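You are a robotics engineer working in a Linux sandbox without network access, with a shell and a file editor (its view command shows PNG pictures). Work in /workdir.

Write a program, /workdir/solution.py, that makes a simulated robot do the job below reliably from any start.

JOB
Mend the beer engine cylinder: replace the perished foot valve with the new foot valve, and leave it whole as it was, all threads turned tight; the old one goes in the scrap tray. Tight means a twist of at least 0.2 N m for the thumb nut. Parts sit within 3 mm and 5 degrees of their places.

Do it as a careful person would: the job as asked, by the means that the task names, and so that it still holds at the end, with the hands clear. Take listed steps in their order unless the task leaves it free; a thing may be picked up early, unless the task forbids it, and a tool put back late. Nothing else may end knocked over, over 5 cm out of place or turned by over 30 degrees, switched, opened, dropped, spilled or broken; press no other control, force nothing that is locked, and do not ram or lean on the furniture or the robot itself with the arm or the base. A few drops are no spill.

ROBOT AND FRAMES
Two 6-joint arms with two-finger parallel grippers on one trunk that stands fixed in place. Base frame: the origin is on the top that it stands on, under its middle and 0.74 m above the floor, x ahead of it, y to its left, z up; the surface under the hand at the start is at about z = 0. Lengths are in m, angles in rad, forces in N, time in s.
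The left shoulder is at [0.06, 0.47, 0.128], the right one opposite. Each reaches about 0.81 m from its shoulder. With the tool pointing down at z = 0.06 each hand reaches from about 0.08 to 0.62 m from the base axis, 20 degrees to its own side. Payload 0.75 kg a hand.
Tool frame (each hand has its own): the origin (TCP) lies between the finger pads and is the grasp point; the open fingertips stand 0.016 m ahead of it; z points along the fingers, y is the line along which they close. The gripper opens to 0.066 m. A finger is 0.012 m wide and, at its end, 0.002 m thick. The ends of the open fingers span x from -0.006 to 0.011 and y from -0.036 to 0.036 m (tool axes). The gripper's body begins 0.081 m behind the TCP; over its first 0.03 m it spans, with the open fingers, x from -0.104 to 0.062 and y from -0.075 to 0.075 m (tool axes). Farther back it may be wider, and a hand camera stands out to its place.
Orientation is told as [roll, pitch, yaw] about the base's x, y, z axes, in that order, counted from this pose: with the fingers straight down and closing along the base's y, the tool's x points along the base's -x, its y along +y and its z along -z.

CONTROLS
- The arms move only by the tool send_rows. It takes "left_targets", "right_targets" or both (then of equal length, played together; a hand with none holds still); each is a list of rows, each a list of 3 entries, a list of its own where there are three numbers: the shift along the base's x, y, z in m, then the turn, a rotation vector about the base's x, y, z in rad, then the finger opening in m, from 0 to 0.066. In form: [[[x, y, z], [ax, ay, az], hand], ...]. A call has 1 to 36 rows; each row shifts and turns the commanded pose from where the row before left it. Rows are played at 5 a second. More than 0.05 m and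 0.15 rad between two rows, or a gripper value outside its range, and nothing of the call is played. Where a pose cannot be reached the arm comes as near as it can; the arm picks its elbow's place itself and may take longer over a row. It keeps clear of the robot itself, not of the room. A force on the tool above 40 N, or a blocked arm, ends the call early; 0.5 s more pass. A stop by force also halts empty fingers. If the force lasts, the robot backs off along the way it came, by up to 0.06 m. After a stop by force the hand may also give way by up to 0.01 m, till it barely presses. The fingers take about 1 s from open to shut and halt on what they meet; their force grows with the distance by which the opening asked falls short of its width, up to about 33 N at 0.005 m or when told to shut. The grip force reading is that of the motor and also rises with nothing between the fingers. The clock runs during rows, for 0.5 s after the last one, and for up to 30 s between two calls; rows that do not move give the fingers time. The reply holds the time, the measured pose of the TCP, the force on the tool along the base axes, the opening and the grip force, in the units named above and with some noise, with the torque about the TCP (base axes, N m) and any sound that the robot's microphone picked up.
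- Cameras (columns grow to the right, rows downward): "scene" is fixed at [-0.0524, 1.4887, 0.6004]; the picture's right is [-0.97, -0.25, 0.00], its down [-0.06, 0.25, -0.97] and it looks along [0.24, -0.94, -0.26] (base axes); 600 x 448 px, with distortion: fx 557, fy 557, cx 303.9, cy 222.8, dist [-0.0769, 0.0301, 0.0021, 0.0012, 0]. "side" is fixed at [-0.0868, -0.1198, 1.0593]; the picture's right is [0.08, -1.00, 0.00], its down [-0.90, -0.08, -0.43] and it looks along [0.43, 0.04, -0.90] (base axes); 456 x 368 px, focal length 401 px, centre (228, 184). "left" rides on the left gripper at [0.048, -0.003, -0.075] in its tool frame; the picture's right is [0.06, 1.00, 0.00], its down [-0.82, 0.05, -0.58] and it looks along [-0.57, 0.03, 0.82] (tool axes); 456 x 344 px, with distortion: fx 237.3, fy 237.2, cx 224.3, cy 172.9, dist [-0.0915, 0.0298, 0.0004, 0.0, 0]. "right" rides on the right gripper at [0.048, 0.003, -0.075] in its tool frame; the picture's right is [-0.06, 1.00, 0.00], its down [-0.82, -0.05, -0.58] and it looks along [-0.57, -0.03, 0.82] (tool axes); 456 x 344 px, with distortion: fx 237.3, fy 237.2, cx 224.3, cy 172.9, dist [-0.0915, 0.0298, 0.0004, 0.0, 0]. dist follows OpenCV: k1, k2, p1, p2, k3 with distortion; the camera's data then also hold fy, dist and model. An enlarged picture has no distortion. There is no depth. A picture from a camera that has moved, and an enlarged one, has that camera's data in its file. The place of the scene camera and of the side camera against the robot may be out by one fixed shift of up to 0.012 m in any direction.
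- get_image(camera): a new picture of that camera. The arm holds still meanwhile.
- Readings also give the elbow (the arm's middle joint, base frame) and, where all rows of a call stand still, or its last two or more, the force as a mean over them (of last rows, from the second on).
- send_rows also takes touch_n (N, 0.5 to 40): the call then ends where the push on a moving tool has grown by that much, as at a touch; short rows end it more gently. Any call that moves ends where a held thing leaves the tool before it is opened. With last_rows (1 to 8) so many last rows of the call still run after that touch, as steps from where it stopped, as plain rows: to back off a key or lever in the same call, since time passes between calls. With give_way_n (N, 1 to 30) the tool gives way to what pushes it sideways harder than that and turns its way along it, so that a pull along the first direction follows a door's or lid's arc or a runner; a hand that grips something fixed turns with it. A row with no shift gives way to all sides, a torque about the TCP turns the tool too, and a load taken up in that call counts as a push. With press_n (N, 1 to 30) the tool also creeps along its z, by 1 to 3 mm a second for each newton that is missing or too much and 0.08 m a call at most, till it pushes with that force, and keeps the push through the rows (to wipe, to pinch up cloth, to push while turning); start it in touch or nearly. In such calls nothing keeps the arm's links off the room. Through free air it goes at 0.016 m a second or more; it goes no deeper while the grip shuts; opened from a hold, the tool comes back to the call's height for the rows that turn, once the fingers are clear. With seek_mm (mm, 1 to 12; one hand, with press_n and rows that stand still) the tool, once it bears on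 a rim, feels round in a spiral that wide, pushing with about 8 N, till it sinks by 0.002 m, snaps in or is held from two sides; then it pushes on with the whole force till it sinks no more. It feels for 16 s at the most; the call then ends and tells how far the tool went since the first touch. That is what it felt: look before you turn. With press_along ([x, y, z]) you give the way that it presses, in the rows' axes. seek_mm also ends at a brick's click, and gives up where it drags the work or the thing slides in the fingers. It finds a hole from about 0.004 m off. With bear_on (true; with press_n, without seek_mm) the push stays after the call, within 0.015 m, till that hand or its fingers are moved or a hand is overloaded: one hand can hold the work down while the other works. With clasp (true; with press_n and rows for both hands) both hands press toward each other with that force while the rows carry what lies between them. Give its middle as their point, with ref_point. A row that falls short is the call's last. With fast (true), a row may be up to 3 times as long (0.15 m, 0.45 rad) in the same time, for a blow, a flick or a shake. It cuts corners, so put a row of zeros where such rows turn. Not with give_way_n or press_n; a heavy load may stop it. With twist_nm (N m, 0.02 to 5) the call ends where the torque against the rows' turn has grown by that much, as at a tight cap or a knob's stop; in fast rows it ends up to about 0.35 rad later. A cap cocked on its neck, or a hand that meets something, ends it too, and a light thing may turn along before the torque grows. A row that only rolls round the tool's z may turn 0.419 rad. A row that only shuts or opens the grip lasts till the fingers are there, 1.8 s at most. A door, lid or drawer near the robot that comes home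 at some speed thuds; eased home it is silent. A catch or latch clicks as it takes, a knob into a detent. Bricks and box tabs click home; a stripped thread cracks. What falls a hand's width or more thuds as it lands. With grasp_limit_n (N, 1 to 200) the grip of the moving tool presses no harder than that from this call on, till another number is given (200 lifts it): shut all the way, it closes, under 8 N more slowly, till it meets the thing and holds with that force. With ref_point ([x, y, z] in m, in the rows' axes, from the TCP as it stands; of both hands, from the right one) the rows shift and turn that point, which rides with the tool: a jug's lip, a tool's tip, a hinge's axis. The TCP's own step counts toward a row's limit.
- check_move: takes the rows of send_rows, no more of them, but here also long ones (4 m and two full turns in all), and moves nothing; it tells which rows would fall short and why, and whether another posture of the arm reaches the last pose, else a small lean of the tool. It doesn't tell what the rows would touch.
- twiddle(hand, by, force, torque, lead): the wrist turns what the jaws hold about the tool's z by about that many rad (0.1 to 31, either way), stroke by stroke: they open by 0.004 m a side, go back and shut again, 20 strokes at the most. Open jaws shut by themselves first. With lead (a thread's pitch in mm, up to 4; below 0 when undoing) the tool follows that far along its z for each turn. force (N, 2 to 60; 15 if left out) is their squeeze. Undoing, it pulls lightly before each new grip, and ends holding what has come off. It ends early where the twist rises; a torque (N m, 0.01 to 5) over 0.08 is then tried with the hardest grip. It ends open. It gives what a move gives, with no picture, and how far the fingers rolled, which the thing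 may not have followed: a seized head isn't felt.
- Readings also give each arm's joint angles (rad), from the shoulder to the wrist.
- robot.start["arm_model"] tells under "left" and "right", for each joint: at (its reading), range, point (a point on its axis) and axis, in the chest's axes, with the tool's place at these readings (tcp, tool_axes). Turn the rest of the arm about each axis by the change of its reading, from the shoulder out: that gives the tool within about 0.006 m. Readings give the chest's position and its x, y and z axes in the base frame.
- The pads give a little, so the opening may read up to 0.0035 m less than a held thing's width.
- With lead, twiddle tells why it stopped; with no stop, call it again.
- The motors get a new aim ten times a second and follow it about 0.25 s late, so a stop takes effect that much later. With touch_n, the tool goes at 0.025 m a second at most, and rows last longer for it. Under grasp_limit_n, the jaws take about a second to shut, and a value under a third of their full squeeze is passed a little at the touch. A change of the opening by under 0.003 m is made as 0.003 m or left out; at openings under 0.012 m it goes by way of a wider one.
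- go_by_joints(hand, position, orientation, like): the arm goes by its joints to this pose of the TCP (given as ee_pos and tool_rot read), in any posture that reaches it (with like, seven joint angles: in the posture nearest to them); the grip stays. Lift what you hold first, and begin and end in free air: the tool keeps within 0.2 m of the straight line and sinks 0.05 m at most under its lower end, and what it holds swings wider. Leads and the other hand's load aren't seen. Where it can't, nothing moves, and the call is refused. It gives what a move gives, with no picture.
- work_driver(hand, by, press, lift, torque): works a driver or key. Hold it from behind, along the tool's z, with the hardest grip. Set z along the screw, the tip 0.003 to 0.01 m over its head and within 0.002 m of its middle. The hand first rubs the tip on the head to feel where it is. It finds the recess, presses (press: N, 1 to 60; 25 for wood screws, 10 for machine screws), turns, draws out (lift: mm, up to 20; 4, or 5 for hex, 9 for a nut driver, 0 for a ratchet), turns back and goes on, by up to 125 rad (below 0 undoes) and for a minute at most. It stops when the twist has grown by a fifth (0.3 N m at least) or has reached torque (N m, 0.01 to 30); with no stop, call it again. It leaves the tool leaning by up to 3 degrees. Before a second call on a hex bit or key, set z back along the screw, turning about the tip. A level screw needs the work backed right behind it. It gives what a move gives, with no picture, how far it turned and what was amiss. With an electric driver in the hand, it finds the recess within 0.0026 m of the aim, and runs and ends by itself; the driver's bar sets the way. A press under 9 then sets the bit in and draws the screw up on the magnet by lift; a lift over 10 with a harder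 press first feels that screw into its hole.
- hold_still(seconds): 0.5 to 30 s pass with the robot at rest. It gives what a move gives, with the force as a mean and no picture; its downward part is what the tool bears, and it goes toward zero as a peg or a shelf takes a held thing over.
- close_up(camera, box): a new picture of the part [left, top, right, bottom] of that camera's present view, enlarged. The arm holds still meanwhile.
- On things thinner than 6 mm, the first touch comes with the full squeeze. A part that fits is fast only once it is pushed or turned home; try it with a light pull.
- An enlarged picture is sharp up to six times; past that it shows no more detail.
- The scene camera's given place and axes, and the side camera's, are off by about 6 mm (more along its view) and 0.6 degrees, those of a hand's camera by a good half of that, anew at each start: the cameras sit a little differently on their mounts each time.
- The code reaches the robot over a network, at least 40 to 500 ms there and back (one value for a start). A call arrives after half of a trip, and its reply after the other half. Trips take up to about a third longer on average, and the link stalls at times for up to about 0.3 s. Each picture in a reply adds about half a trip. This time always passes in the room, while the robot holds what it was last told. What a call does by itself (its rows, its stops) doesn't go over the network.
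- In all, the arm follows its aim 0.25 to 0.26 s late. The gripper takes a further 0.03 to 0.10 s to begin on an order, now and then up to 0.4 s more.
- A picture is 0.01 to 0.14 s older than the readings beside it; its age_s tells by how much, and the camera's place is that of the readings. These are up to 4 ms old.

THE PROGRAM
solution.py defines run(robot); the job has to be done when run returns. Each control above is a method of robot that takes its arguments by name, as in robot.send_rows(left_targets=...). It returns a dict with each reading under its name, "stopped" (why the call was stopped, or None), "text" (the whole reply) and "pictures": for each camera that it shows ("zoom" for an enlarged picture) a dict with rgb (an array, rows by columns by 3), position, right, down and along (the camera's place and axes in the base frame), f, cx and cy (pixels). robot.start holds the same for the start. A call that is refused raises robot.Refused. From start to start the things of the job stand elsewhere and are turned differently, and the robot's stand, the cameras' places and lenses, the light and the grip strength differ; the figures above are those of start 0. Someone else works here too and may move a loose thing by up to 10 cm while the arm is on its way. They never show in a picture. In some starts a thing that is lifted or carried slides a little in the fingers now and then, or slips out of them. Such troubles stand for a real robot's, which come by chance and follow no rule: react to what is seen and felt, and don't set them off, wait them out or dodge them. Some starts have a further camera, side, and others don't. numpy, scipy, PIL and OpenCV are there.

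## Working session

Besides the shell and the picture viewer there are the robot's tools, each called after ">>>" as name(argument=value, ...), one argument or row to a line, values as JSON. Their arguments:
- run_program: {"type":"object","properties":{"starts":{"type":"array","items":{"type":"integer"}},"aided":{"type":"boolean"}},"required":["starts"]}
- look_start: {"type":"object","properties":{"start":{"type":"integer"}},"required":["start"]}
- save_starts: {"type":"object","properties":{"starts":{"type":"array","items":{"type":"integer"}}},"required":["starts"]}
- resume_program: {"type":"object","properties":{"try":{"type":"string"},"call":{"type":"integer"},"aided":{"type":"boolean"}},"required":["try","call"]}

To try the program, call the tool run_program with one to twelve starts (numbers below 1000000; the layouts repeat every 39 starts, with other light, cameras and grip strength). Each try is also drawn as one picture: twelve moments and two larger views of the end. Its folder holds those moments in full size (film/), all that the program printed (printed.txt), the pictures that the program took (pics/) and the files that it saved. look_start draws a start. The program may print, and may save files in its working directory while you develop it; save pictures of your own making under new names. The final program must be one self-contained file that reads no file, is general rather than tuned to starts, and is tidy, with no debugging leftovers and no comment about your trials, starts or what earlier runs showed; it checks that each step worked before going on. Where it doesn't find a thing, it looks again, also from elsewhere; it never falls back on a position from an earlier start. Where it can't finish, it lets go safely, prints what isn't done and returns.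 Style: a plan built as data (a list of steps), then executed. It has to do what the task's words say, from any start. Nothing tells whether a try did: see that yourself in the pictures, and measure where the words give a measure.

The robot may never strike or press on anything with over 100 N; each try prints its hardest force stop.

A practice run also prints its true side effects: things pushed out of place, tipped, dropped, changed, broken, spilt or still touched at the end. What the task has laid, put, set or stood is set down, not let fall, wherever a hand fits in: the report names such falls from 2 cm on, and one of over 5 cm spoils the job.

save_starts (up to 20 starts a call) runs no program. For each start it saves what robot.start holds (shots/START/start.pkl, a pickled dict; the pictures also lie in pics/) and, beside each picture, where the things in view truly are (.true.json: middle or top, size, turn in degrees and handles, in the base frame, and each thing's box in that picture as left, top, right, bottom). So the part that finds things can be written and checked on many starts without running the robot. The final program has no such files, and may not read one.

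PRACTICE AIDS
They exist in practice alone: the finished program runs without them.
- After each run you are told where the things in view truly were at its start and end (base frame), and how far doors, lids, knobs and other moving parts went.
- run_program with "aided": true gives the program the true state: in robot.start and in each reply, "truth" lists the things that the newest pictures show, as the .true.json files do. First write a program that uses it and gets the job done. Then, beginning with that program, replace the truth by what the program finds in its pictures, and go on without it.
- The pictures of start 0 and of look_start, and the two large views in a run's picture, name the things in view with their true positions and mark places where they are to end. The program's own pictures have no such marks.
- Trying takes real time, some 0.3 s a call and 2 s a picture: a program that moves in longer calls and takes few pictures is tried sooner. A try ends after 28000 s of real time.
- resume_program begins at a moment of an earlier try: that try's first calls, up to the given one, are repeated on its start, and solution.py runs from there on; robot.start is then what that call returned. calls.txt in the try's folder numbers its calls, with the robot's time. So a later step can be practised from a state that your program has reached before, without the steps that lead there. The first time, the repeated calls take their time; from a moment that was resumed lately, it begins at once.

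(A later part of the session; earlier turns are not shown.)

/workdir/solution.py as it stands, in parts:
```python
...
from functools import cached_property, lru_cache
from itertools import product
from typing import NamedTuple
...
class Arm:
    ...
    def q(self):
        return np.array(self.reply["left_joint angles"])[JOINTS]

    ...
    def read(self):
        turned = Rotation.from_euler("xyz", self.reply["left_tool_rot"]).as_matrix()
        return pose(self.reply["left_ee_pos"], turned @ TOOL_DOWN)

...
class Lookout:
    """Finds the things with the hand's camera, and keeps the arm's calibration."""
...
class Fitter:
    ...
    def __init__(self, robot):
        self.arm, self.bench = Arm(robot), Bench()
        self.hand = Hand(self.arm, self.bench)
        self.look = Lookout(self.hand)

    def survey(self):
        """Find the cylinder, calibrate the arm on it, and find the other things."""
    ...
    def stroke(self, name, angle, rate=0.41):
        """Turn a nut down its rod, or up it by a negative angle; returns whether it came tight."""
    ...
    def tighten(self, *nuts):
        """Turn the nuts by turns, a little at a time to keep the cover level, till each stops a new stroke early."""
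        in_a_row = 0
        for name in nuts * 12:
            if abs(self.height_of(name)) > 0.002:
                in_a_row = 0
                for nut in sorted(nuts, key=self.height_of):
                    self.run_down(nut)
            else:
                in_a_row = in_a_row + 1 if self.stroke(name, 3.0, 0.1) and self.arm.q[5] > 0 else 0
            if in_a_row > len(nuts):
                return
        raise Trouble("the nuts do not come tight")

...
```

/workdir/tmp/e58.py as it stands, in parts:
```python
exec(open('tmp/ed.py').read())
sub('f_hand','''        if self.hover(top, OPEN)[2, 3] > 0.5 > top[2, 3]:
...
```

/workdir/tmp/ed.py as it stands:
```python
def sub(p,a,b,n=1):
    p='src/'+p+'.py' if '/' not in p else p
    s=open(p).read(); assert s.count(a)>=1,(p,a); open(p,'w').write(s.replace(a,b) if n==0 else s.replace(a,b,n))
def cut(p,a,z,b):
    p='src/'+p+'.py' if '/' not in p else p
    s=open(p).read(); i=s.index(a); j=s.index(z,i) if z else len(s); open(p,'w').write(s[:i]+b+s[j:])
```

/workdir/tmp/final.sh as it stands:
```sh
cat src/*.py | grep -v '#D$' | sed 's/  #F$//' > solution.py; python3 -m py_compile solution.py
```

```bash
cd /workdir && cat > tmp/e59.py <<'EOF'
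exec(open('tmp/ed.py').read())
sub('a_geom','from itertools import product','from itertools import cycle, product')
sub('h_work','''        self.look = Lookout(self.hand)
''','''        self.look = Lookout(self.hand)
        self.short_strokes = cycle((3.0, 3.4, 2.6))
''')
sub('h_work','''        """Turn the nuts by turns, a little at a time to keep the cover level, till each stops a new stroke early."""
''','''        """Turn the nuts by turns, a little at a time to keep the cover level, till each stops a new stroke early.

        The strokes differ in length, so that the pads don't always meet a nut's knurl in the same way.
        """
''')
sub('h_work','''                in_a_row = in_a_row + 1 if self.stroke(name, 3.0, 0.1) and self.arm.q[5] > 0 else 0
''','''                in_a_row = in_a_row + 1 if self.stroke(name, next(self.short_strokes), 0.1) and self.arm.q[5] > 0 else 0
''')
EOF
python3 tmp/e59.py && sh tmp/final.sh && wc -l solution.py && awk 'length>125' solution.py; grep -n "log(\|dev_\|DEV\|pickle\|open(\|#D\|#F\|truth\|imwrite" solution.py; grep -n "#" solution.py; grep -n "print(" solution.py; python3 -m pyflakes solution.py 2>&1 | head; tail -42 solution.py; cp solution.py old/final_075.py
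```

```text
2193 solution.py
313:        level = np.log(cv2.GaussianBlur(self.rgb.astype(np.float32), (0, 0), 1.0) + 6)
778:    """What lies between the readings and the truth, fitted to the hand camera's sights of the base and the fingers.
19:# ---------------------------------------------------------------- poses
133:# ---------------------------------------------------------------- solids
273:# ---------------------------------------------------------------- pictures
500:# ---------------------------------------------------------------- the things, each in its own axes with z from its foot
730:# ---------------------------------------------------------------- the arm
1086:# ---------------------------------------------------------------- the bench
1235:# ---------------------------------------------------------------- getting about
1389:# ---------------------------------------------------------------- looking
1646:# ---------------------------------------------------------------- the work
2146:# ---------------------------------------------------------------- the plan
2182:            print(f"Trouble while trying to {purpose}: {trouble}")
2191:            print("Not done: " + "; ".join(purpose for _, _, purpose in PLAN[number:]))
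2193:    print("The cylinder is whole again with its new valve, and the old one is in the scrap tray.")
python3.13: No module named pyflakes
    (Fitter.unscrew, ("right nut",), "take off the right nut"),
    (Fitter.park, ("cover",), "take off the cover"),
    (Fitter.park, ("piston",), "take out the piston"),
    (Fitter.park, ("barrel",), "take off the barrel"),
    (Fitter.park, ("cage",), "take out the valve cage"),
    (Fitter.scrap, ("old valve",), "put the perished valve in the scrap tray"),
    (Fitter.seat, ("new valve",), "fit the new valve"),
    (Fitter.seat, ("cage",), "put back the valve cage"),
    (Fitter.seat, ("barrel",), "put back the barrel"),
    (Fitter.seat, ("piston",), "put back the piston"),
    (Fitter.seat, ("cover",), "put back the cover"),
    (Fitter.run_down, ("left nut",), "run the left nut down"),
    (Fitter.run_down, ("right nut",), "run the right nut down"),
    (Fitter.tighten, ("right nut", "left nut"), "tighten the nuts"),
    (Fitter.inspect, (), "make sure that the cylinder is whole"),
    (Fitter.scrap, ("old valve",), "make sure that the perished valve is in the scrap tray"),
    (Fitter.withdraw, (), "take the hand clear"),
]
ATTEMPTS = 8


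def carry_out(fitter, step, arguments, purpose):
    """Do one step, beginning it again after a trouble; returns whether it got done."""
    for attempt in range(ATTEMPTS):
        try:
            if attempt:
                fitter.recover()
            step(fitter, *arguments)
            return True
        except Trouble as trouble:
            print(f"Trouble while trying to {purpose}: {trouble}")
    return False


def run(robot):
    fitter = Fitter(robot)
    for number, (step, arguments, purpose) in enumerate(PLAN):
        if not carry_out(fitter, step, arguments, purpose):
            carry_out(fitter, Fitter.give_up, (), "let go safely")
            print("Not done: " + "; ".join(purpose for _, _, purpose in PLAN[number:]))
            return
    print("The cylinder is whole again with its new valve, and the old one is in the scrap tray.")
```

```bash
cd /workdir && python3 - <<'EOF'
import ast,builtins,re
src=open('solution.py').read(); tree=ast.parse(src)
stored={n.id for n in ast.walk(tree) if isinstance(n,ast.Name) and isinstance(n.ctx,ast.Store)}|{n.name for n in ast.walk(tree) if isinstance(n,(ast.FunctionDef,ast.ClassDef,ast.ExceptHandler))}|{n.arg for n in ast.walk(tree) if isinstance(n,ast.arg)}|{(a.asname or a.name) for n in ast.walk(tree) if isinstance(n,(ast.Import,ast.ImportFrom)) for a in n.names}
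print('undefined',{n.id for n in ast.walk(tree) if isinstance(n,ast.Name)}-stored-set(dir(builtins)))
for f in ast.walk(tree):
    if isinstance(f,ast.FunctionDef):
        st={n.id for n in ast.walk(f) if isinstance(n,ast.Name) and isinstance(n.ctx,ast.Store)}; ld={n.id for n in ast.walk(f) if isinstance(n,ast.Name) and isinstance(n.ctx,ast.Load)}
        if st-ld-{'_'}: print('unused in',f.name,st-ld-{'_'})
        if len(re.findall(r'\b'+f.name+r'\b',src))<2: print('never called',f.name)
EOF
```

```text
undefined set()
```

>>> run_program(
  starts=[462,463,464,465,466,467,468,469,470,471,472,473],
)

```text
start 462: the program ran to its end; ended at 1021 s after 797 calls; force stops 0; side effects: none; picture: runs/075_start462/film.png
truly, at the start (base frame, m): foot valve middle [0.427, 0.125, 0.017], turned -92.0 degrees; valve cage middle [0.309, 0.14, 0.047], turned -92.0 degrees; steel barrel middle [0.309, 0.14, 0.097], turned -92.0 degrees; piston middle [0.309, 0.14, 0.136], turned -92.0 degrees; top cover middle [0.309, 0.14, 0.165], turned -92.0 degrees; thumb nut middle [0.311, 0.19, 0.172], turned -92.0 degrees; thumb nut middle [0.307, 0.09, 0.172], turned -92.0 degrees; scrap tray top [0.313, 0.291, 0.004], turned -7.0 degrees; scrap tray middle [0.313, 0.291, 0.013], turned -7.0 degrees; coil spring middle [0.312, -0.26, 0.037], turned 88.0 degrees; valve spindle middle [0.37, -0.262, 0.043], turned 88.0 degrees; tasting glass middle [0.329, -0.666, 0.035], turned 88.0 degrees; tasting glass middle [0.241, -0.663, 0.035], turned 88.0 degrees; tasting glass middle [0.417, -0.669, 0.035], turned 88.0 degrees; leaflet middle [0.61, -0.39, 0.133], turned -92.0 degrees; sealing ring middle [0.314, -0.202, 0.033], turned 88.0 degrees
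truly, at the end (base frame, m): foot valve middle [0.31, 0.141, 0.035], turned -93.0 degrees; valve cage middle [0.309, 0.14, 0.047], turned -93.0 degrees; steel barrel middle [0.309, 0.14, 0.097], turned -92.0 degrees; piston middle [0.309, 0.14, 0.136], turned -92.0 degrees; top cover middle [0.309, 0.141, 0.165], turned -93.0 degrees; thumb nut middle [0.311, 0.19, 0.172], turned 111.0 degrees; thumb nut middle [0.307, 0.09, 0.172], turned -89.0 degrees; perished foot valve middle [0.337, 0.274, 0.018], turned 78.0 degrees; scrap tray top [0.311, 0.292, 0.004], turned -7.0 degrees; scrap tray middle [0.311, 0.292, 0.013], turned -7.0 degrees; coil spring middle [0.312, -0.26, 0.037], turned 88.0 degrees; valve spindle middle [0.37, -0.262, 0.043], turned 88.0 degrees; tasting glass middle [0.329, -0.666, 0.035], turned 88.0 degrees; tasting glass middle [0.241, -0.663, 0.035], turned 88.0 degrees; tasting glass middle [0.417, -0.669, 0.035], turned 88.0 degrees; leaflet middle [0.61, -0.39, 0.133], turned -92.0 degrees
The cylinder is whole again with its new valve, and the old one is in the scrap tray.

start 463: the program ran to its end; ended at 1085 s after 811 calls; force stops 0; side effects: none; picture: runs/075_start463/film.png
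truly, at the start (base frame, m): foot valve middle [0.366, 0.312, 0.017], turned -97.0 degrees; steel barrel middle [0.3, 0.179, 0.097], turned -86.0 degrees; piston middle [0.3, 0.179, 0.136], turned -86.0 degrees; top cover middle [0.3, 0.179, 0.165], turned -86.0 degrees; thumb nut middle [0.296, 0.229, 0.172], turned -86.0 degrees; thumb nut middle [0.304, 0.129, 0.172], turned -86.0 degrees; scrap tray top [0.448, 0.008, 0.004], turned -91.0 degrees; tasting glass middle [0.321, -0.627, 0.035], turned 94.0 degrees; tasting glass middle [0.409, -0.62, 0.035], turned 94.0 degrees; tasting glass middle [0.497, -0.613, 0.035], turned 94.0 degrees; coil spring middle [0.347, -0.218, 0.037], turned 94.0 degrees; valve spindle middle [0.405, -0.214, 0.043], turned 94.0 degrees; leaflet middle [0.625, 0.184, 0.133], turned -86.0 degrees; sealing ring middle [0.343, -0.161, 0.033], turned 94.0 degrees; measure badge middle [0.401, -0.158, 0.022], turned -86.0 degrees
truly, at the end (base frame, m): foot valve middle [0.3, 0.18, 0.035], turned -142.0 degrees; valve cage middle [0.3, 0.18, 0.047], turned -86.0 degrees; steel barrel middle [0.3, 0.18, 0.097], turned -85.0 degrees; piston middle [0.3, 0.18, 0.136], turned -86.0 degrees; top cover middle [0.3, 0.18, 0.165], turned -86.0 degrees; thumb nut middle [0.296, 0.229, 0.172], turned -43.0 degrees; thumb nut middle [0.304, 0.129, 0.172], turned 51.0 degrees; perished foot valve middle [0.429, 0.025, 0.018], turned 151.0 degrees; scrap tray top [0.449, 0.008, 0.004], turned -91.0 degrees; tasting glass middle [0.321, -0.627, 0.035], turned 94.0 degrees; tasting glass middle [0.409, -0.62, 0.035], turned 94.0 degrees; tasting glass middle [0.497, -0.613, 0.035], turned 94.0 degrees; coil spring middle [0.347, -0.218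, 0.037], turned 94.0 degrees; valve spindle middle [0.405, -0.214, 0.043], turned 94.0 degrees; red miniature middle [0.502, -0.698, 0.053], turned -86.0 degrees; sealing ring middle [0.343, -0.161, 0.033], turned 94.0 degrees
The cylinder is whole again with its new valve, and the old one is in the scrap tray.

start 464: the program ran to its end; ended at 1207 s after 750 calls; force stops 0; side effects: none; picture: runs/075_start464/film.png
truly, at the start (base frame, m): foot valve middle [0.158, 0.286, 0.017], turned 107.0 degrees; valve cage middle [0.279, 0.226, 0.047], turned -88.0 degrees; steel barrel middle [0.279, 0.226, 0.097], turned -88.0 degrees; piston middle [0.279, 0.226, 0.136], turned -88.0 degrees; top cover middle [0.279, 0.226, 0.165], turned -88.0 degrees; thumb nut middle [0.277, 0.276, 0.172], turned -88.0 degrees; thumb nut middle [0.281, 0.176, 0.172], turned -88.0 degrees; scrap tray top [0.225, 0.048, 0.004], turned -172.0 degrees; tasting glass middle [0.265, -0.58, 0.035], turned 92.0 degrees; tasting glass middle [0.353, -0.577, 0.035], turned 92.0 degrees; tasting glass middle [0.441, -0.574, 0.035], turned 92.0 degrees; red miniature middle [0.443, -0.659, 0.053], turned -88.0 degrees; leaflet middle [0.563, 0.342, 0.133], turned -84.0 degrees; blue miniature middle [0.445, -0.725, 0.053], turned -88.0 degrees; coil spring middle [0.309, -0.174, 0.037], turned 92.0 degrees; scrap tray middle [0.225, 0.048, 0.013], turned -172.0 degrees
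truly, at the end (base frame, m): foot valve middle [0.28, 0.225, 0.035], turned -134.0 degrees; valve cage middle [0.28, 0.227, 0.047], turned -88.0 degrees; steel barrel middle [0.279, 0.226, 0.097], turned -88.0 degrees; piston middle [0.279, 0.226, 0.136], turned -88.0 degrees; top cover middle [0.28, 0.226, 0.165], turned -88.0 degrees; thumb nut middle [0.277, 0.276, 0.172], turned 12.0 degrees; thumb nut middle [0.281, 0.176, 0.172], turned -9.0 degrees; perished foot valve middle [0.226, 0.051, 0.021], turned -100.0 degrees; scrap tray top [0.225, 0.049, 0.004], turned -172.0 degrees; tasting glass middle [0.265, -0.58, 0.035], turned 92.0 degrees; tasting glass middle [0.353, -0.577, 0.035], turned 92.0 degrees; tasting glass middle [0.441, -0.574, 0.035], turned 92.0 degrees; red miniature middle [0.443, -0.659, 0.053], turned -88.0 degrees; leaflet middle [0.563, 0.342, 0.133], turned -84.0 degrees; blue miniature middle [0.445, -0.725, 0.053], turned -88.0 degrees; coil spring middle [0.309, -0.174, 0.037], turned 92.0 degrees
The cylinder is whole again with its new valve, and the old one is in the scrap tray.

start 465: the program ran to its end; ended at 1240 s after 789 calls; force stops 0; side effects: none; picture: runs/075_start465/film.png
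truly, at the start (base frame, m): foot valve middle [0.402, 0.105, 0.017], turned -64.0 degrees; steel barrel middle [0.294, 0.2, 0.097], turned -85.0 degrees; piston middle [0.294, 0.2, 0.136], turned -85.0 degrees; top cover middle [0.294, 0.2, 0.165], turned -85.0 degrees; thumb nut middle [0.289, 0.25, 0.172], turned -85.0 degrees; thumb nut middle [0.299, 0.15, 0.172], turned -85.0 degrees; scrap tray top [0.33, -0.007, 0.004], turned -59.0 degrees; tasting glass middle [0.329, -0.605, 0.035], turned 95.0 degrees; tasting glass middle [0.416, -0.597, 0.035], turned 95.0 degrees; tasting glass middle [0.504, -0.589, 0.035], turned 95.0 degrees; coil spring middle [0.348, -0.197, 0.037], turned 95.0 degrees; red miniature middle [0.511, -0.674, 0.053], turned -85.0 degrees; valve spindle middle [0.406, -0.191, 0.043], turned 95.0 degrees; leaflet middle [0.607, 0.234, 0.133], turned -86.0 degrees; sealing ring middle [0.343, -0.139, 0.033], turned 95.0 degrees; blue miniature middle [0.517, -0.739, 0.053], turned -85.0 degrees
truly, at the end (base frame, m): foot valve middle [0.293, 0.2, 0.035], turned -65.0 degrees; valve cage middle [0.293, 0.201, 0.047], turned -85.0 degrees; steel barrel middle [0.293, 0.201, 0.097], turned -87.0 degrees; piston middle [0.293, 0.202, 0.136], turned -85.0 degrees; top cover middle [0.293, 0.201, 0.165], turned -85.0 degrees; thumb nut middle [0.289, 0.25, 0.172], turned -9.0 degrees; thumb nut middle [0.299, 0.15, 0.172], turned -25.0 degrees; perished foot valve middle [0.331, -0.01, 0.021], turned -35.0 degrees; scrap tray top [0.331, -0.007, 0.004], turned -59.0 degrees; tasting glass middle [0.329, -0.605, 0.035], turned 95.0 degrees; tasting glass middle [0.416, -0.597, 0.035], turned 95.0 degrees; tasting glass middle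 [0.504, -0.589, 0.035], turned 95.0 degrees; coil spring middle [0.348, -0.197, 0.037], turned 95.0 degrees; red miniature middle [0.511, -0.674, 0.053], turned -85.0 degrees; valve spindle middle [0.406, -0.191, 0.043], turned 95.0 degrees; leaflet middle [0.607, 0.234, 0.133], turned -86.0 degrees
The cylinder is whole again with its new valve, and the old one is in the scrap tray.

start 466: the program ran to its end; ended at 1520 s after 825 calls; force stops 0; side effects: none; picture: runs/075_start466/film.png
truly, at the start (base frame, m): foot valve middle [0.208, 0.278, 0.017], turned -159.0 degrees; valve cage middle [0.288, 0.177, 0.047], turned -92.0 degrees; steel barrel middle [0.288, 0.177, 0.097], turned -92.0 degrees; piston middle [0.288, 0.176, 0.136], turned -92.0 degrees; top cover middle [0.288, 0.177, 0.165], turned -92.0 degrees; thumb nut middle [0.29, 0.226, 0.172], turned -92.0 degrees; thumb nut middle [0.287, 0.127, 0.172], turned -92.0 degrees; scrap tray top [0.416, 0.208, 0.004], turned 164.0 degrees; tasting glass middle [0.309, -0.63, 0.035], turned 88.0 degrees; tasting glass middle [0.221, -0.627, 0.035], turned 88.0 degrees; tasting glass middle [0.397, -0.633, 0.035], turned 88.0 degrees; valve spindle middle [0.35, -0.226, 0.043], turned 88.0 degrees; coil spring middle [0.292, -0.224, 0.037], turned 88.0 degrees; red miniature middle [0.393, -0.718, 0.053], turned -92.0 degrees; leaflet middle [0.589, -0.354, 0.133], turned -92.0 degrees; scrap tray middle [0.416, 0.208, 0.013], turned 164.0 degrees
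truly, at the end (base frame, m): foot valve middle [0.289, 0.177, 0.035], turned 36.0 degrees; valve cage middle [0.289, 0.177, 0.047], turned -96.0 degrees; steel barrel middle [0.289, 0.178, 0.097], turned -92.0 degrees; piston middle [0.289, 0.178, 0.136], turned -92.0 degrees; top cover middle [0.288, 0.177, 0.165], turned -92.0 degrees; thumb nut middle [0.29, 0.226, 0.172], turned 18.0 degrees; thumb nut middle [0.287, 0.127, 0.172], turned 158.0 degrees; perished foot valve middle [0.417, 0.21, 0.021], turned -129.0 degrees; scrap tray top [0.415, 0.209, 0.004], turned 164.0 degrees; tasting glass middle [0.309, -0.63, 0.035], turned 88.0 degrees; tasting glass middle [0.221, -0.627, 0.035], turned 88.0 degrees; tasting glass middle [0.397, -0.633, 0.035], turned 88.0 degrees; scrap tray middle [0.415, 0.209, 0.013], turned 164.0 degrees; valve spindle middle [0.35, -0.226, 0.043], turned 88.0 degrees; coil spring middle [0.292, -0.224, 0.037], turned 88.0 degrees; red miniature middle [0.393, -0.718, 0.053], turned -92.0 degrees
Trouble while trying to run the right nut down: the arm was stopped (stopped in row 6 (left hand): the held thing left the tool; the commanded pose is now the measured one)
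Trouble while trying to run the right nut down: the arm was stopped (stopped in row 13 (left hand): the held thing left the tool; the commanded pose is now the measured one)
The cylinder is whole again with its new valve, and the old one is in the scrap tray.

start 467: the program ran to its end; ended at 1026 s after 784 calls; force stops 0; side effects: none; picture: runs/075_start467/film.png
truly, at the start (base frame, m): foot valve middle [0.266, 0.305, 0.017], turned -33.0 degrees; steel barrel middle [0.21, 0.188, 0.097], turned -85.0 degrees; piston middle [0.21, 0.188, 0.136], turned -85.0 degrees; top cover middle [0.21, 0.188, 0.165], turned -85.0 degrees; thumb nut middle [0.206, 0.237, 0.172], turned -85.0 degrees; thumb nut middle [0.214, 0.138, 0.172], turned -85.0 degrees; scrap tray top [0.342, 0.024, 0.004], turned -142.0 degrees; leaflet middle [0.505, 0.297, 0.133], turned -84.0 degrees; tasting glass middle [0.326, -0.611, 0.035], turned 95.0 degrees; tasting glass middle [0.238, -0.618, 0.035], turned 95.0 degrees; tasting glass middle [0.413, -0.603, 0.035], turned 95.0 degrees; red miniature middle [0.419, -0.688, 0.053], turned -85.0 degrees; valve spindle middle [0.319, -0.205, 0.043], turned 95.0 degrees; coil spring middle [0.261, -0.21, 0.037], turned 95.0 degrees; leaflet middle [0.571, -0.304, 0.133], turned -85.0 degrees; blue miniature middle [0.425, -0.754, 0.053], turned -85.0 degrees
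truly, at the end (base frame, m): foot valve middle [0.21, 0.187, 0.035], turned -93.0 degrees; valve cage middle [0.211, 0.187, 0.047], turned -86.0 degrees; steel barrel middle [0.21, 0.188, 0.097], turned -85.0 degrees; piston middle [0.21, 0.188, 0.136], turned -83.0 degrees; top cover middle [0.21, 0.188, 0.165], turned -85.0 degrees; thumb nut middle [0.206, 0.237, 0.172], turned -56.0 degrees; thumb nut middle [0.214, 0.138, 0.172], turned 119.0 degrees; perished foot valve middle [0.34, 0.023, 0.021], turned -91.0 degrees; scrap tray top [0.341, 0.024, 0.004], turned -142.0 degrees; tasting glass middle [0.326, -0.611, 0.035], turned 95.0 degrees; tasting glass middle [0.238, -0.618, 0.035], turned 95.0 degrees; leaflet middle [0.505, 0.297, 0.133], turned -84.0 degrees; tasting glass middle [0.413, -0.603, 0.035], turned 95.0 degrees; red miniature middle [0.419, -0.688, 0.053], turned -85.0 degrees; valve spindle middle [0.319, -0.205, 0.043], turned 95.0 degrees; coil spring middle [0.261, -0.21, 0.037], turned 95.0 degrees
Trouble while trying to put the perished valve in the scrap tray: the fingers did not get the old valve
The cylinder is whole again with its new valve, and the old one is in the scrap tray.

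start 468: the program ran to its end; ended at 1415 s after 936 calls; force stops 0; side effects: none; picture: runs/075_start468/film.png
truly, at the start (base frame, m): foot valve middle [0.47, 0.219, 0.017], turned 52.0 degrees; valve cage middle [0.3, 0.162, 0.047], turned -94.0 degrees; steel barrel middle [0.3, 0.162, 0.097], turned -94.0 degrees; piston middle [0.3, 0.161, 0.136], turned -94.0 degrees; top cover middle [0.3, 0.162, 0.165], turned -94.0 degrees; thumb nut middle [0.304, 0.211, 0.172], turned -94.0 degrees; thumb nut middle [0.296, 0.112, 0.172], turned -94.0 degrees; scrap tray top [0.414, 0.114, 0.004], turned 49.0 degrees; tasting glass middle [0.285, -0.645, 0.035], turned 86.0 degrees; tasting glass middle [0.373, -0.652, 0.035], turned 86.0 degrees; tasting glass middle [0.197, -0.638, 0.035], turned 86.0 degrees; valve spindle middle [0.344, -0.243, 0.043], turned 86.0 degrees; coil spring middle [0.286, -0.239, 0.037], turned 86.0 degrees; leaflet middle [0.577, -0.382, 0.133], turned -94.0 degrees; red miniature middle [0.365, -0.736, 0.053], turned -94.0 degrees; sealing ring middle [0.29, -0.181, 0.033], turned 86.0 degrees
truly, at the end (base frame, m): foot valve middle [0.3, 0.162, 0.035], turned 7.0 degrees; valve cage middle [0.3, 0.162, 0.047], turned -124.0 degrees; steel barrel middle [0.3, 0.163, 0.097], turned -94.0 degrees; piston middle [0.299, 0.162, 0.136], turned -90.0 degrees; top cover middle [0.3, 0.162, 0.165], turned -95.0 degrees; thumb nut middle [0.304, 0.211, 0.172], turned 64.0 degrees; thumb nut middle [0.296, 0.112, 0.172], turned 38.0 degrees; perished foot valve middle [0.406, 0.135, 0.018], turned -151.0 degrees; scrap tray top [0.414, 0.114, 0.004], turned 49.0 degrees; tasting glass middle [0.285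, -0.645, 0.035], turned 86.0 degrees; tasting glass middle [0.373, -0.652, 0.035], turned 86.0 degrees; tasting glass middle [0.197, -0.638, 0.035], turned 86.0 degrees; valve spindle middle [0.344, -0.243, 0.043], turned 86.0 degrees; coil spring middle [0.286, -0.239, 0.037], turned 86.0 degrees; leaflet middle [0.577, -0.382, 0.133], turned -94.0 degrees; red miniature middle [0.365, -0.736, 0.053], turned -94.0 degrees
Trouble while trying to take off the left nut: the arm was stopped (stopped in row 9 (left hand): the held thing left the tool; the commanded pose is now the measured one)
Trouble while trying to put back the valve cage: the arm was stopped (stopped in row 3 (left hand): the held thing left the tool; the commanded pose is now the measured one)
Trouble while trying to run the left nut down: the fingers did not get the left nut
Trouble while trying to run the left nut down: the hand has no room at the left nut
The cylinder is whole again with its new valve, and the old one is in the scrap tray.

start 469: the program ran to its end; ended at 1228 s after 851 calls; force stops 0; side effects: none; picture: runs/075_start469/film.png
truly, at the start (base frame, m): foot valve middle [0.344, 0.364, 0.014], turned 38.0 degrees; steel barrel middle [0.225, 0.242, 0.097], turned -88.0 degrees; piston middle [0.225, 0.242, 0.136], turned -88.0 degrees; top cover middle [0.225, 0.242, 0.165], turned -88.0 degrees; thumb nut middle [0.223, 0.292, 0.172], turned -88.0 degrees; thumb nut middle [0.227, 0.192, 0.172], turned -88.0 degrees; scrap tray top [0.36, 0.081, 0.004], turned -119.0 degrees; tasting glass middle [0.307, -0.561, 0.035], turned 92.0 degrees; tasting glass middle [0.219, -0.564, 0.035], turned 92.0 degrees; tasting glass middle [0.395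, -0.557, 0.035], turned 92.0 degrees; red miniature middle [0.398, -0.642, 0.053], turned -88.0 degrees; blue miniature middle [0.4, -0.708, 0.053], turned -88.0 degrees; leaflet middle [0.537, 0.202, 0.133], turned -88.0 degrees; leaflet middle [0.565, -0.264, 0.133], turned -88.0 degrees; green miniature middle [0.403, -0.774, 0.053], turned -88.0 degrees; valve spindle middle [0.317, -0.155, 0.043], turned 92.0 degrees
truly, at the end (base frame, m): foot valve middle [0.224, 0.242, 0.035], turned -114.0 degrees; steel barrel middle [0.225, 0.242, 0.097], turned -88.0 degrees; piston middle [0.224, 0.242, 0.136], turned -88.0 degrees; top cover middle [0.225, 0.242, 0.165], turned -87.0 degrees; thumb nut middle [0.223, 0.292, 0.172], turned -108.0 degrees; thumb nut middle [0.227, 0.192, 0.172], turned 48.0 degrees; perished foot valve middle [0.35, 0.102, 0.018], turned -180.0 degrees; scrap tray top [0.36, 0.081, 0.004], turned -119.0 degrees; tasting glass middle [0.307, -0.561, 0.035], turned 92.0 degrees; tasting glass middle [0.219, -0.564, 0.035], turned 92.0 degrees; tasting glass middle [0.395, -0.557, 0.035], turned 92.0 degrees; red miniature middle [0.398, -0.642, 0.053], turned -88.0 degrees; blue miniature middle [0.4, -0.708, 0.053], turned -88.0 degrees; leaflet middle [0.537, 0.202, 0.133], turned -88.0 degrees; leaflet middle [0.565, -0.264, 0.133], turned -88.0 degrees; green miniature middle [0.403, -0.774, 0.053], turned -88.0 degrees
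Trouble while trying to run the left nut down: the fingers did not get the left nut
The cylinder is whole again with its new valve, and the old one is in the scrap tray.

start 470: the program ran to its end; ended at 1149 s after 813 calls; force stops 0; side effects: none; picture: runs/075_start470/film.png
truly, at the start (base frame, m): foot valve middle [0.392, 0.24, 0.017], turned -17.0 degrees; valve cage middle [0.284, 0.203, 0.047], turned -87.0 degrees; steel barrel middle [0.284, 0.203, 0.097], turned -87.0 degrees; piston middle [0.284, 0.203, 0.136], turned -87.0 degrees; top cover middle [0.284, 0.203, 0.165], turned -87.0 degrees; thumb nut middle [0.282, 0.253, 0.172], turned -87.0 degrees; thumb nut middle [0.286, 0.153, 0.172], turned -87.0 degrees; scrap tray top [0.207, 0.06, 0.004], turned 148.0 degrees; tasting glass middle [0.279, -0.603, 0.035], turned 93.0 degrees; tasting glass middle [0.367, -0.599, 0.035], turned 93.0 degrees; tasting glass middle [0.455, -0.595, 0.035], turned 93.0 degrees; red miniature middle [0.458, -0.68, 0.053], turned -87.0 degrees; coil spring middle [0.318, -0.196, 0.037], turned 93.0 degrees; valve spindle middle [0.376, -0.193, 0.043], turned 93.0 degrees; blue miniature middle [0.461, -0.746, 0.053], turned -87.0 degrees; leaflet middle [0.625, -0.303, 0.133], turned -87.0 degrees
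truly, at the end (base frame, m): foot valve middle [0.284, 0.204, 0.035], turned -47.0 degrees; valve cage middle [0.283, 0.204, 0.047], turned -91.0 degrees; steel barrel middle [0.284, 0.204, 0.097], turned -88.0 degrees; piston middle [0.285, 0.203, 0.136], turned -87.0 degrees; top cover middle [0.284, 0.204, 0.165], turned -88.0 degrees; thumb nut middle [0.282, 0.253, 0.172], turned -128.0 degrees; thumb nut middle [0.286, 0.153, 0.172], turned 101.0 degrees; perished foot valve middle [0.209, 0.061, 0.021], turned -163.0 degrees; scrap tray top [0.206, 0.062, 0.004], turned 148.0 degrees; tasting glass middle [0.279, -0.603, 0.035], turned 93.0 degrees; tasting glass middle [0.367, -0.599, 0.035], turned 93.0 degrees; tasting glass middle [0.455, -0.595, 0.035], turned 93.0 degrees; red miniature middle [0.458, -0.68, 0.053], turned -87.0 degrees; coil spring middle [0.318, -0.196, 0.037], turned 93.0 degrees; valve spindle middle [0.376, -0.193, 0.043], turned 93.0 degrees; leaflet middle [0.556, 0.182, 0.133], turned -88.0 degrees
Trouble while trying to take off the right nut: the arm was stopped (stopped in row 15 (left hand): the held thing left the tool; the commanded pose is now the measured one)
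The cylinder is whole again with its new valve, and the old one is in the scrap tray.

start 471: the program ran to its end; ended at 1117 s after 862 calls; force stops 0; side effects: none; picture: runs/075_start471/film.png
truly, at the start (base frame, m): foot valve middle [0.226, 0.297, 0.017], turned 22.0 degrees; valve cage middle [0.295, 0.186, 0.047], turned -84.0 degrees; steel barrel middle [0.295, 0.186, 0.097], turned -84.0 degrees; piston middle [0.295, 0.186, 0.136], turned -84.0 degrees; top cover middle [0.295, 0.186, 0.165], turned -84.0 degrees; thumb nut middle [0.29, 0.236, 0.172], turned -84.0 degrees; thumb nut middle [0.3, 0.136, 0.172], turned -84.0 degrees; scrap tray top [0.375, 0.03, 0.004], turned -129.0 degrees; tasting glass middle [0.342, -0.619, 0.035], turned 96.0 degrees; tasting glass middle [0.43, -0.609, 0.035], turned 96.0 degrees; tasting glass middle [0.517, -0.6, 0.035], turned 96.0 degrees; coil spring middle [0.355, -0.21, 0.037], turned 96.0 degrees; valve spindle middle [0.413, -0.204, 0.043], turned 96.0 degrees; leaflet middle [0.591, 0.177, 0.133], turned -87.0 degrees; red miniature middle [0.525, -0.684, 0.053], turned -84.0 degrees; sealing ring middle [0.349, -0.152, 0.033], turned 96.0 degrees
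truly, at the end (base frame, m): foot valve middle [0.296, 0.186, 0.035], turned -164.0 degrees; valve cage middle [0.295, 0.186, 0.047], turned -84.0 degrees; steel barrel middle [0.295, 0.186, 0.097], turned -83.0 degrees; piston middle [0.295, 0.187, 0.136], turned -84.0 degrees; top cover middle [0.295, 0.187, 0.165], turned -84.0 degrees; thumb nut middle [0.29, 0.236, 0.172], turned 178.0 degrees; thumb nut middle [0.3, 0.136, 0.172], turned 55.0 degrees; perished foot valve middle [0.377, 0.03, 0.021], turned -87.0 degrees; scrap tray top [0.375, 0.03, 0.004], turned -129.0 degrees; tasting glass middle [0.342, -0.619, 0.035], turned 96.0 degrees; tasting glass middle [0.43, -0.609, 0.035], turned 96.0 degrees; tasting glass middle [0.517, -0.6, 0.035], turned 96.0 degrees; coil spring middle [0.355, -0.21, 0.037], turned 96.0 degrees; valve spindle middle [0.413, -0.204, 0.043], turned 96.0 degrees; red miniature middle [0.525, -0.684, 0.053], turned -84.0 degrees; sealing ring middle [0.349, -0.152, 0.033], turned 96.0 degrees
Trouble while trying to fit the new valve: the hand has no room at the new valve
The cylinder is whole again with its new valve, and the old one is in the scrap tray.

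start 472: the program ran to its end; ended at 1060 s after 756 calls; force stops 0; side effects: none; picture: runs/075_start472/film.png
truly, at the start (base frame, m): foot valve middle [0.332, 0.313, 0.017], turned -177.0 degrees; valve cage middle [0.291, 0.185, 0.047], turned -94.0 degrees; steel barrel middle [0.291, 0.185, 0.097], turned -94.0 degrees; piston middle [0.291, 0.185, 0.136], turned -94.0 degrees; top cover middle [0.291, 0.185, 0.165], turned -94.0 degrees; thumb nut middle [0.294, 0.235, 0.172], turned -94.0 degrees; thumb nut middle [0.288, 0.135, 0.172], turned -94.0 degrees; scrap tray top [0.221, 0.005, 0.004], turned 112.0 degrees; tasting glass middle [0.286, -0.621, 0.035], turned 86.0 degrees; tasting glass middle [0.374, -0.627, 0.035], turned 86.0 degrees; tasting glass middle [0.199, -0.615, 0.035], turned 86.0 degrees; red miniature middle [0.368, -0.712, 0.053], turned -94.0 degrees; leaflet middle [0.575, -0.354, 0.133], turned -94.0 degrees; valve spindle middle [0.34, -0.219, 0.043], turned 86.0 degrees; coil spring middle [0.282, -0.215, 0.037], turned 86.0 degrees; blue miniature middle [0.363, -0.777, 0.053], turned -94.0 degrees
truly, at the end (base frame, m): foot valve middle [0.291, 0.186, 0.035], turned 109.0 degrees; valve cage middle [0.29, 0.186, 0.047], turned -94.0 degrees; steel barrel middle [0.29, 0.186, 0.097], turned -93.0 degrees; piston middle [0.29, 0.186, 0.136], turned -94.0 degrees; top cover middle [0.291, 0.186, 0.165], turned -94.0 degrees; thumb nut middle [0.294, 0.235, 0.172], turned -3.0 degrees; thumb nut middle [0.288, 0.135, 0.172], turned -63.0 degrees; perished foot valve middle [0.221, 0.004, 0.021], turned -13.0 degrees; scrap tray top [0.221, 0.005, 0.004], turned 112.0 degrees; tasting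 glass middle [0.286, -0.621, 0.035], turned 86.0 degrees; tasting glass middle [0.374, -0.627, 0.035], turned 86.0 degrees; tasting glass middle [0.199, -0.615, 0.035], turned 86.0 degrees; red miniature middle [0.368, -0.712, 0.053], turned -94.0 degrees; leaflet middle [0.575, -0.354, 0.133], turned -94.0 degrees; valve spindle middle [0.34, -0.219, 0.043], turned 86.0 degrees; coil spring middle [0.282, -0.215, 0.037], turned 86.0 degrees
Trouble while trying to tighten the nuts: the arm was stopped (stopped in row 17 (left hand): the held thing left the tool; the commanded pose is now the measured one)
The cylinder is whole again with its new valve, and the old one is in the scrap tray.

start 473: the program ran to its end; ended at 1307 s after 934 calls; force stops 1, the hardest at 48 N; side effects: none; picture: runs/075_start473/film.png
truly, at the start (base frame, m): foot valve middle [0.518, 0.295, 0.014], turned 65.0 degrees; valve cage middle [0.295, 0.164, 0.047], turned -96.0 degrees; steel barrel middle [0.295, 0.164, 0.097], turned -96.0 degrees; piston middle [0.295, 0.164, 0.136], turned -96.0 degrees; top cover middle [0.295, 0.164, 0.165], turned -96.0 degrees; thumb nut middle [0.3, 0.214, 0.172], turned -96.0 degrees; thumb nut middle [0.29, 0.115, 0.172], turned -96.0 degrees; scrap tray top [0.358, 0.018, 0.004], turned -74.0 degrees; leaflet middle [0.555, -0.387, 0.133], turned -96.0 degrees; tasting glass middle [0.343, -0.651, 0.035], turned 84.0 degrees; tasting glass middle [0.255, -0.641, 0.035], turned 84.0 degrees; valve spindle middle [0.326, -0.241, 0.043], turned 84.0 degrees; coil spring middle [0.268, -0.235, 0.037], turned 84.0 degrees; tasting glass middle [0.168, -0.632, 0.035], turned 84.0 degrees; measure badge middle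 [0.332, -0.186, 0.022], turned -96.0 degrees; sealing ring middle [0.275, -0.177, 0.033], turned 84.0 degrees
truly, at the end (base frame, m): foot valve middle [0.295, 0.165, 0.035], turned 139.0 degrees; valve cage middle [0.295, 0.165, 0.047], turned -96.0 degrees; steel barrel middle [0.295, 0.165, 0.097], turned -94.0 degrees; piston middle [0.295, 0.165, 0.136], turned -96.0 degrees; top cover middle [0.295, 0.165, 0.165], turned -96.0 degrees; thumb nut middle [0.3, 0.214, 0.172], turned -17.0 degrees; thumb nut middle [0.29, 0.115, 0.172], turned -61.0 degrees; perished foot valve middle [0.358, 0.017, 0.021], turned -91.0 degrees; scrap tray top [0.358, 0.018, 0.004], turned -74.0 degrees; leaflet middle [0.555, -0.387, 0.133], turned -96.0 degrees; tasting glass middle [0.343, -0.651, 0.035], turned 84.0 degrees; tasting glass middle [0.255, -0.641, 0.035], turned 84.0 degrees; valve spindle middle [0.326, -0.241, 0.043], turned 84.0 degrees; coil spring middle [0.268, -0.235, 0.037], turned 84.0 degrees; tasting glass middle [0.168, -0.632, 0.035], turned 84.0 degrees; measure badge middle [0.332, -0.186, 0.022], turned -96.0 degrees
Trouble while trying to tighten the nuts: the arm was stopped (stopped in row 18 (left hand): the force on the tool passed its limit at 48 N (the readings are from after the stop); the commanded pose is now the measured one)
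Trouble while trying to tighten the nuts: the arm was stopped (stopped in row 25 (left hand): the held thing left the tool; the commanded pose is now the measured one)
The cylinder is whole again with its new valve, and the old one is in the scrap tray.
```

```bash
cd /workdir; cp -r src old/src_075; grep -v "send_rows$\|close_up$\|get_image$\|go_by_joints$" runs/075_start473/calls.txt | head; ls runs/075_start473 runs/075_start473/film; awk 'NR>1{d=$2-p; if($1>760 && d>3.2 && d<6.5) printf "%s:%.1f ", $1, d} {p=$2}' runs/075_start473/calls.txt; echo; grep -n "close_up\|get_image" runs/075_start473/calls.txt | tail -22 | cut -d: -f2 | tr '\n' ';'
```

```text
runs/075_start473:
calls.txt
film
film.png
pics
printed.txt
solution.py

runs/075_start473/film:
00_0s.png
01_51s.png
02_95s.png
03_141s.png
04_220s.png
05_307s.png
06_472s.png
07_650s.png
08_800s.png
09_939s.png
10_1167s.png
11_1307s.png
772:3.6 792:3.9 808:3.7 818:6.3 822:3.5 834:3.3 844:5.3 896:3.6 
700 959.3 s close_up;702 961.4 s close_up;703 962.1 s close_up;718 984.4 s close_up;754 1044.9 s close_up;774 1073.0 s close_up;777 1075.4 s close_up;794 1102.2 s close_up;810 1128.2 s close_up;824 1151.3 s close_up;836 1173.5 s close_up;850 1193.5 s close_up;853 1196.7 s close_up;872 1218.3 s close_up;883 1240.8 s close_up;886 1244.5 s close_up;898 1260.7 s close_up;912 1279.0 s close_up;928 1298.8 s close_up;929 1299.8 s close_up;931 1302.8 s close_up;932 1303.1 s close_up;
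```

```bash
cd /workdir && cmp solution.py old/final_075.py && wc -l solution.py && ls runs | tail -15 && sed -n 825,856p runs/075_start473/calls.txt | cut -c1-260
```

```text
2193 solution.py
073_start460
073_start461
074_start455
075_start462
075_start463
075_start464
075_start465
075_start466
075_start467
075_start468
075_start469
075_start470
075_start471
075_start472
075_start473
825 1153.3 s send_rows
826 1154.4 s send_rows
827 1155.2 s send_rows
828 1156.7 s send_rows
829 1157.6 s send_rows
830 1158.8 s send_rows
831 1166.7 s send_rows
832 1168.0 s send_rows
833 1169.1 s send_rows
834 1172.4 s send_rows
835 1173.3 s go_by_joints
836 1173.5 s close_up
837 1175.6 s send_rows
838 1176.7 s send_rows
839 1177.5 s send_rows
840 1179.1 s send_rows
841 1180.0 s send_rows
842 1180.9 s send_rows
843 1182.2 s send_rows
844 1187.5 s send_rows
845 1188.5 s send_rows
846 1189.6 s send_rows
847 1190.7 s send_rows
848 1191.8 s send_rows
849 1193.3 s send_rows
850 1193.5 s close_up
851 1195.6 s send_rows
852 1196.5 s go_by_joints
853 1196.7 s close_up
854 1198.6 s send_rows
855 1199.7 s send_rows
856 1200.7 s send_rows
```

```bash
cd /workdir && grep -n "def \|^class " src/h_work.py && tail -25 runs/075_start473/printed.txt | cut -c1-220
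```

```text
10:class Grip(NamedTuple):
19:class Fitter:
22:    def __init__(self, robot):
28:    def survey(self):
49:    def clear_place(self, name, elbow_room=0.0):
62:    def best_grip(self, name, grips, least=CELL):
69:    def proper_grip(self, name):
80:    def slanted_grips(self, name, width, frames, opening, most_tilt):
100:    def any_grip(self, name):
113:    def take(self, name, grip_for):
148:    def set_down(self, places, opening):
166:    def lower(self, T):
184:    def put_by(self, place):
192:    def fingertip_on(self, name, way):
206:    def slide_out(self, name):
222:    def take_anyhow(self, name):
234:    def stand_up(self, name):
244:    def fetch(self, name):
249:    def park(self, name):
257:    def in_tray(self, name):
272:    def scrap(self, name):
290:    def check_load(self):
294:    def enter(self, T, gate, host):
321:    def seat(self, name):
345:    def wind(self, end):
349:    def nut_grip(self, T):
353:    def over_rod(self, name, opening=None):
360:    def comes_up(self):
373:    def unscrew(self, name):
396:    def start_nut(self, name):
409:    def on_rod(self, T):
412:    def stroke(self, name, angle, rate=0.41):
425:    def height_of(self, name):
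432:    def run_down(self, name):
447:    def tighten(self, *nuts):
464:    def inspect(self):
472:    def withdraw(self):
477:    def free_hand(self):
494:    def recover(self):
506:    def give_up(self):
Trouble while trying to tighten the nuts: the arm was stopped (stopped in row 18 (left hand): the force on the tool passed its limit at 48 N (the readings are from after the stop); the commanded pose is now the measured 
Trouble while trying to tighten the nuts: the arm was stopped (stopped in row 25 (left hand): the held thing left the tool; the commanded pose is now the measured one)
The cylinder is whole again with its new valve, and the old one is in the scrap tray.
```

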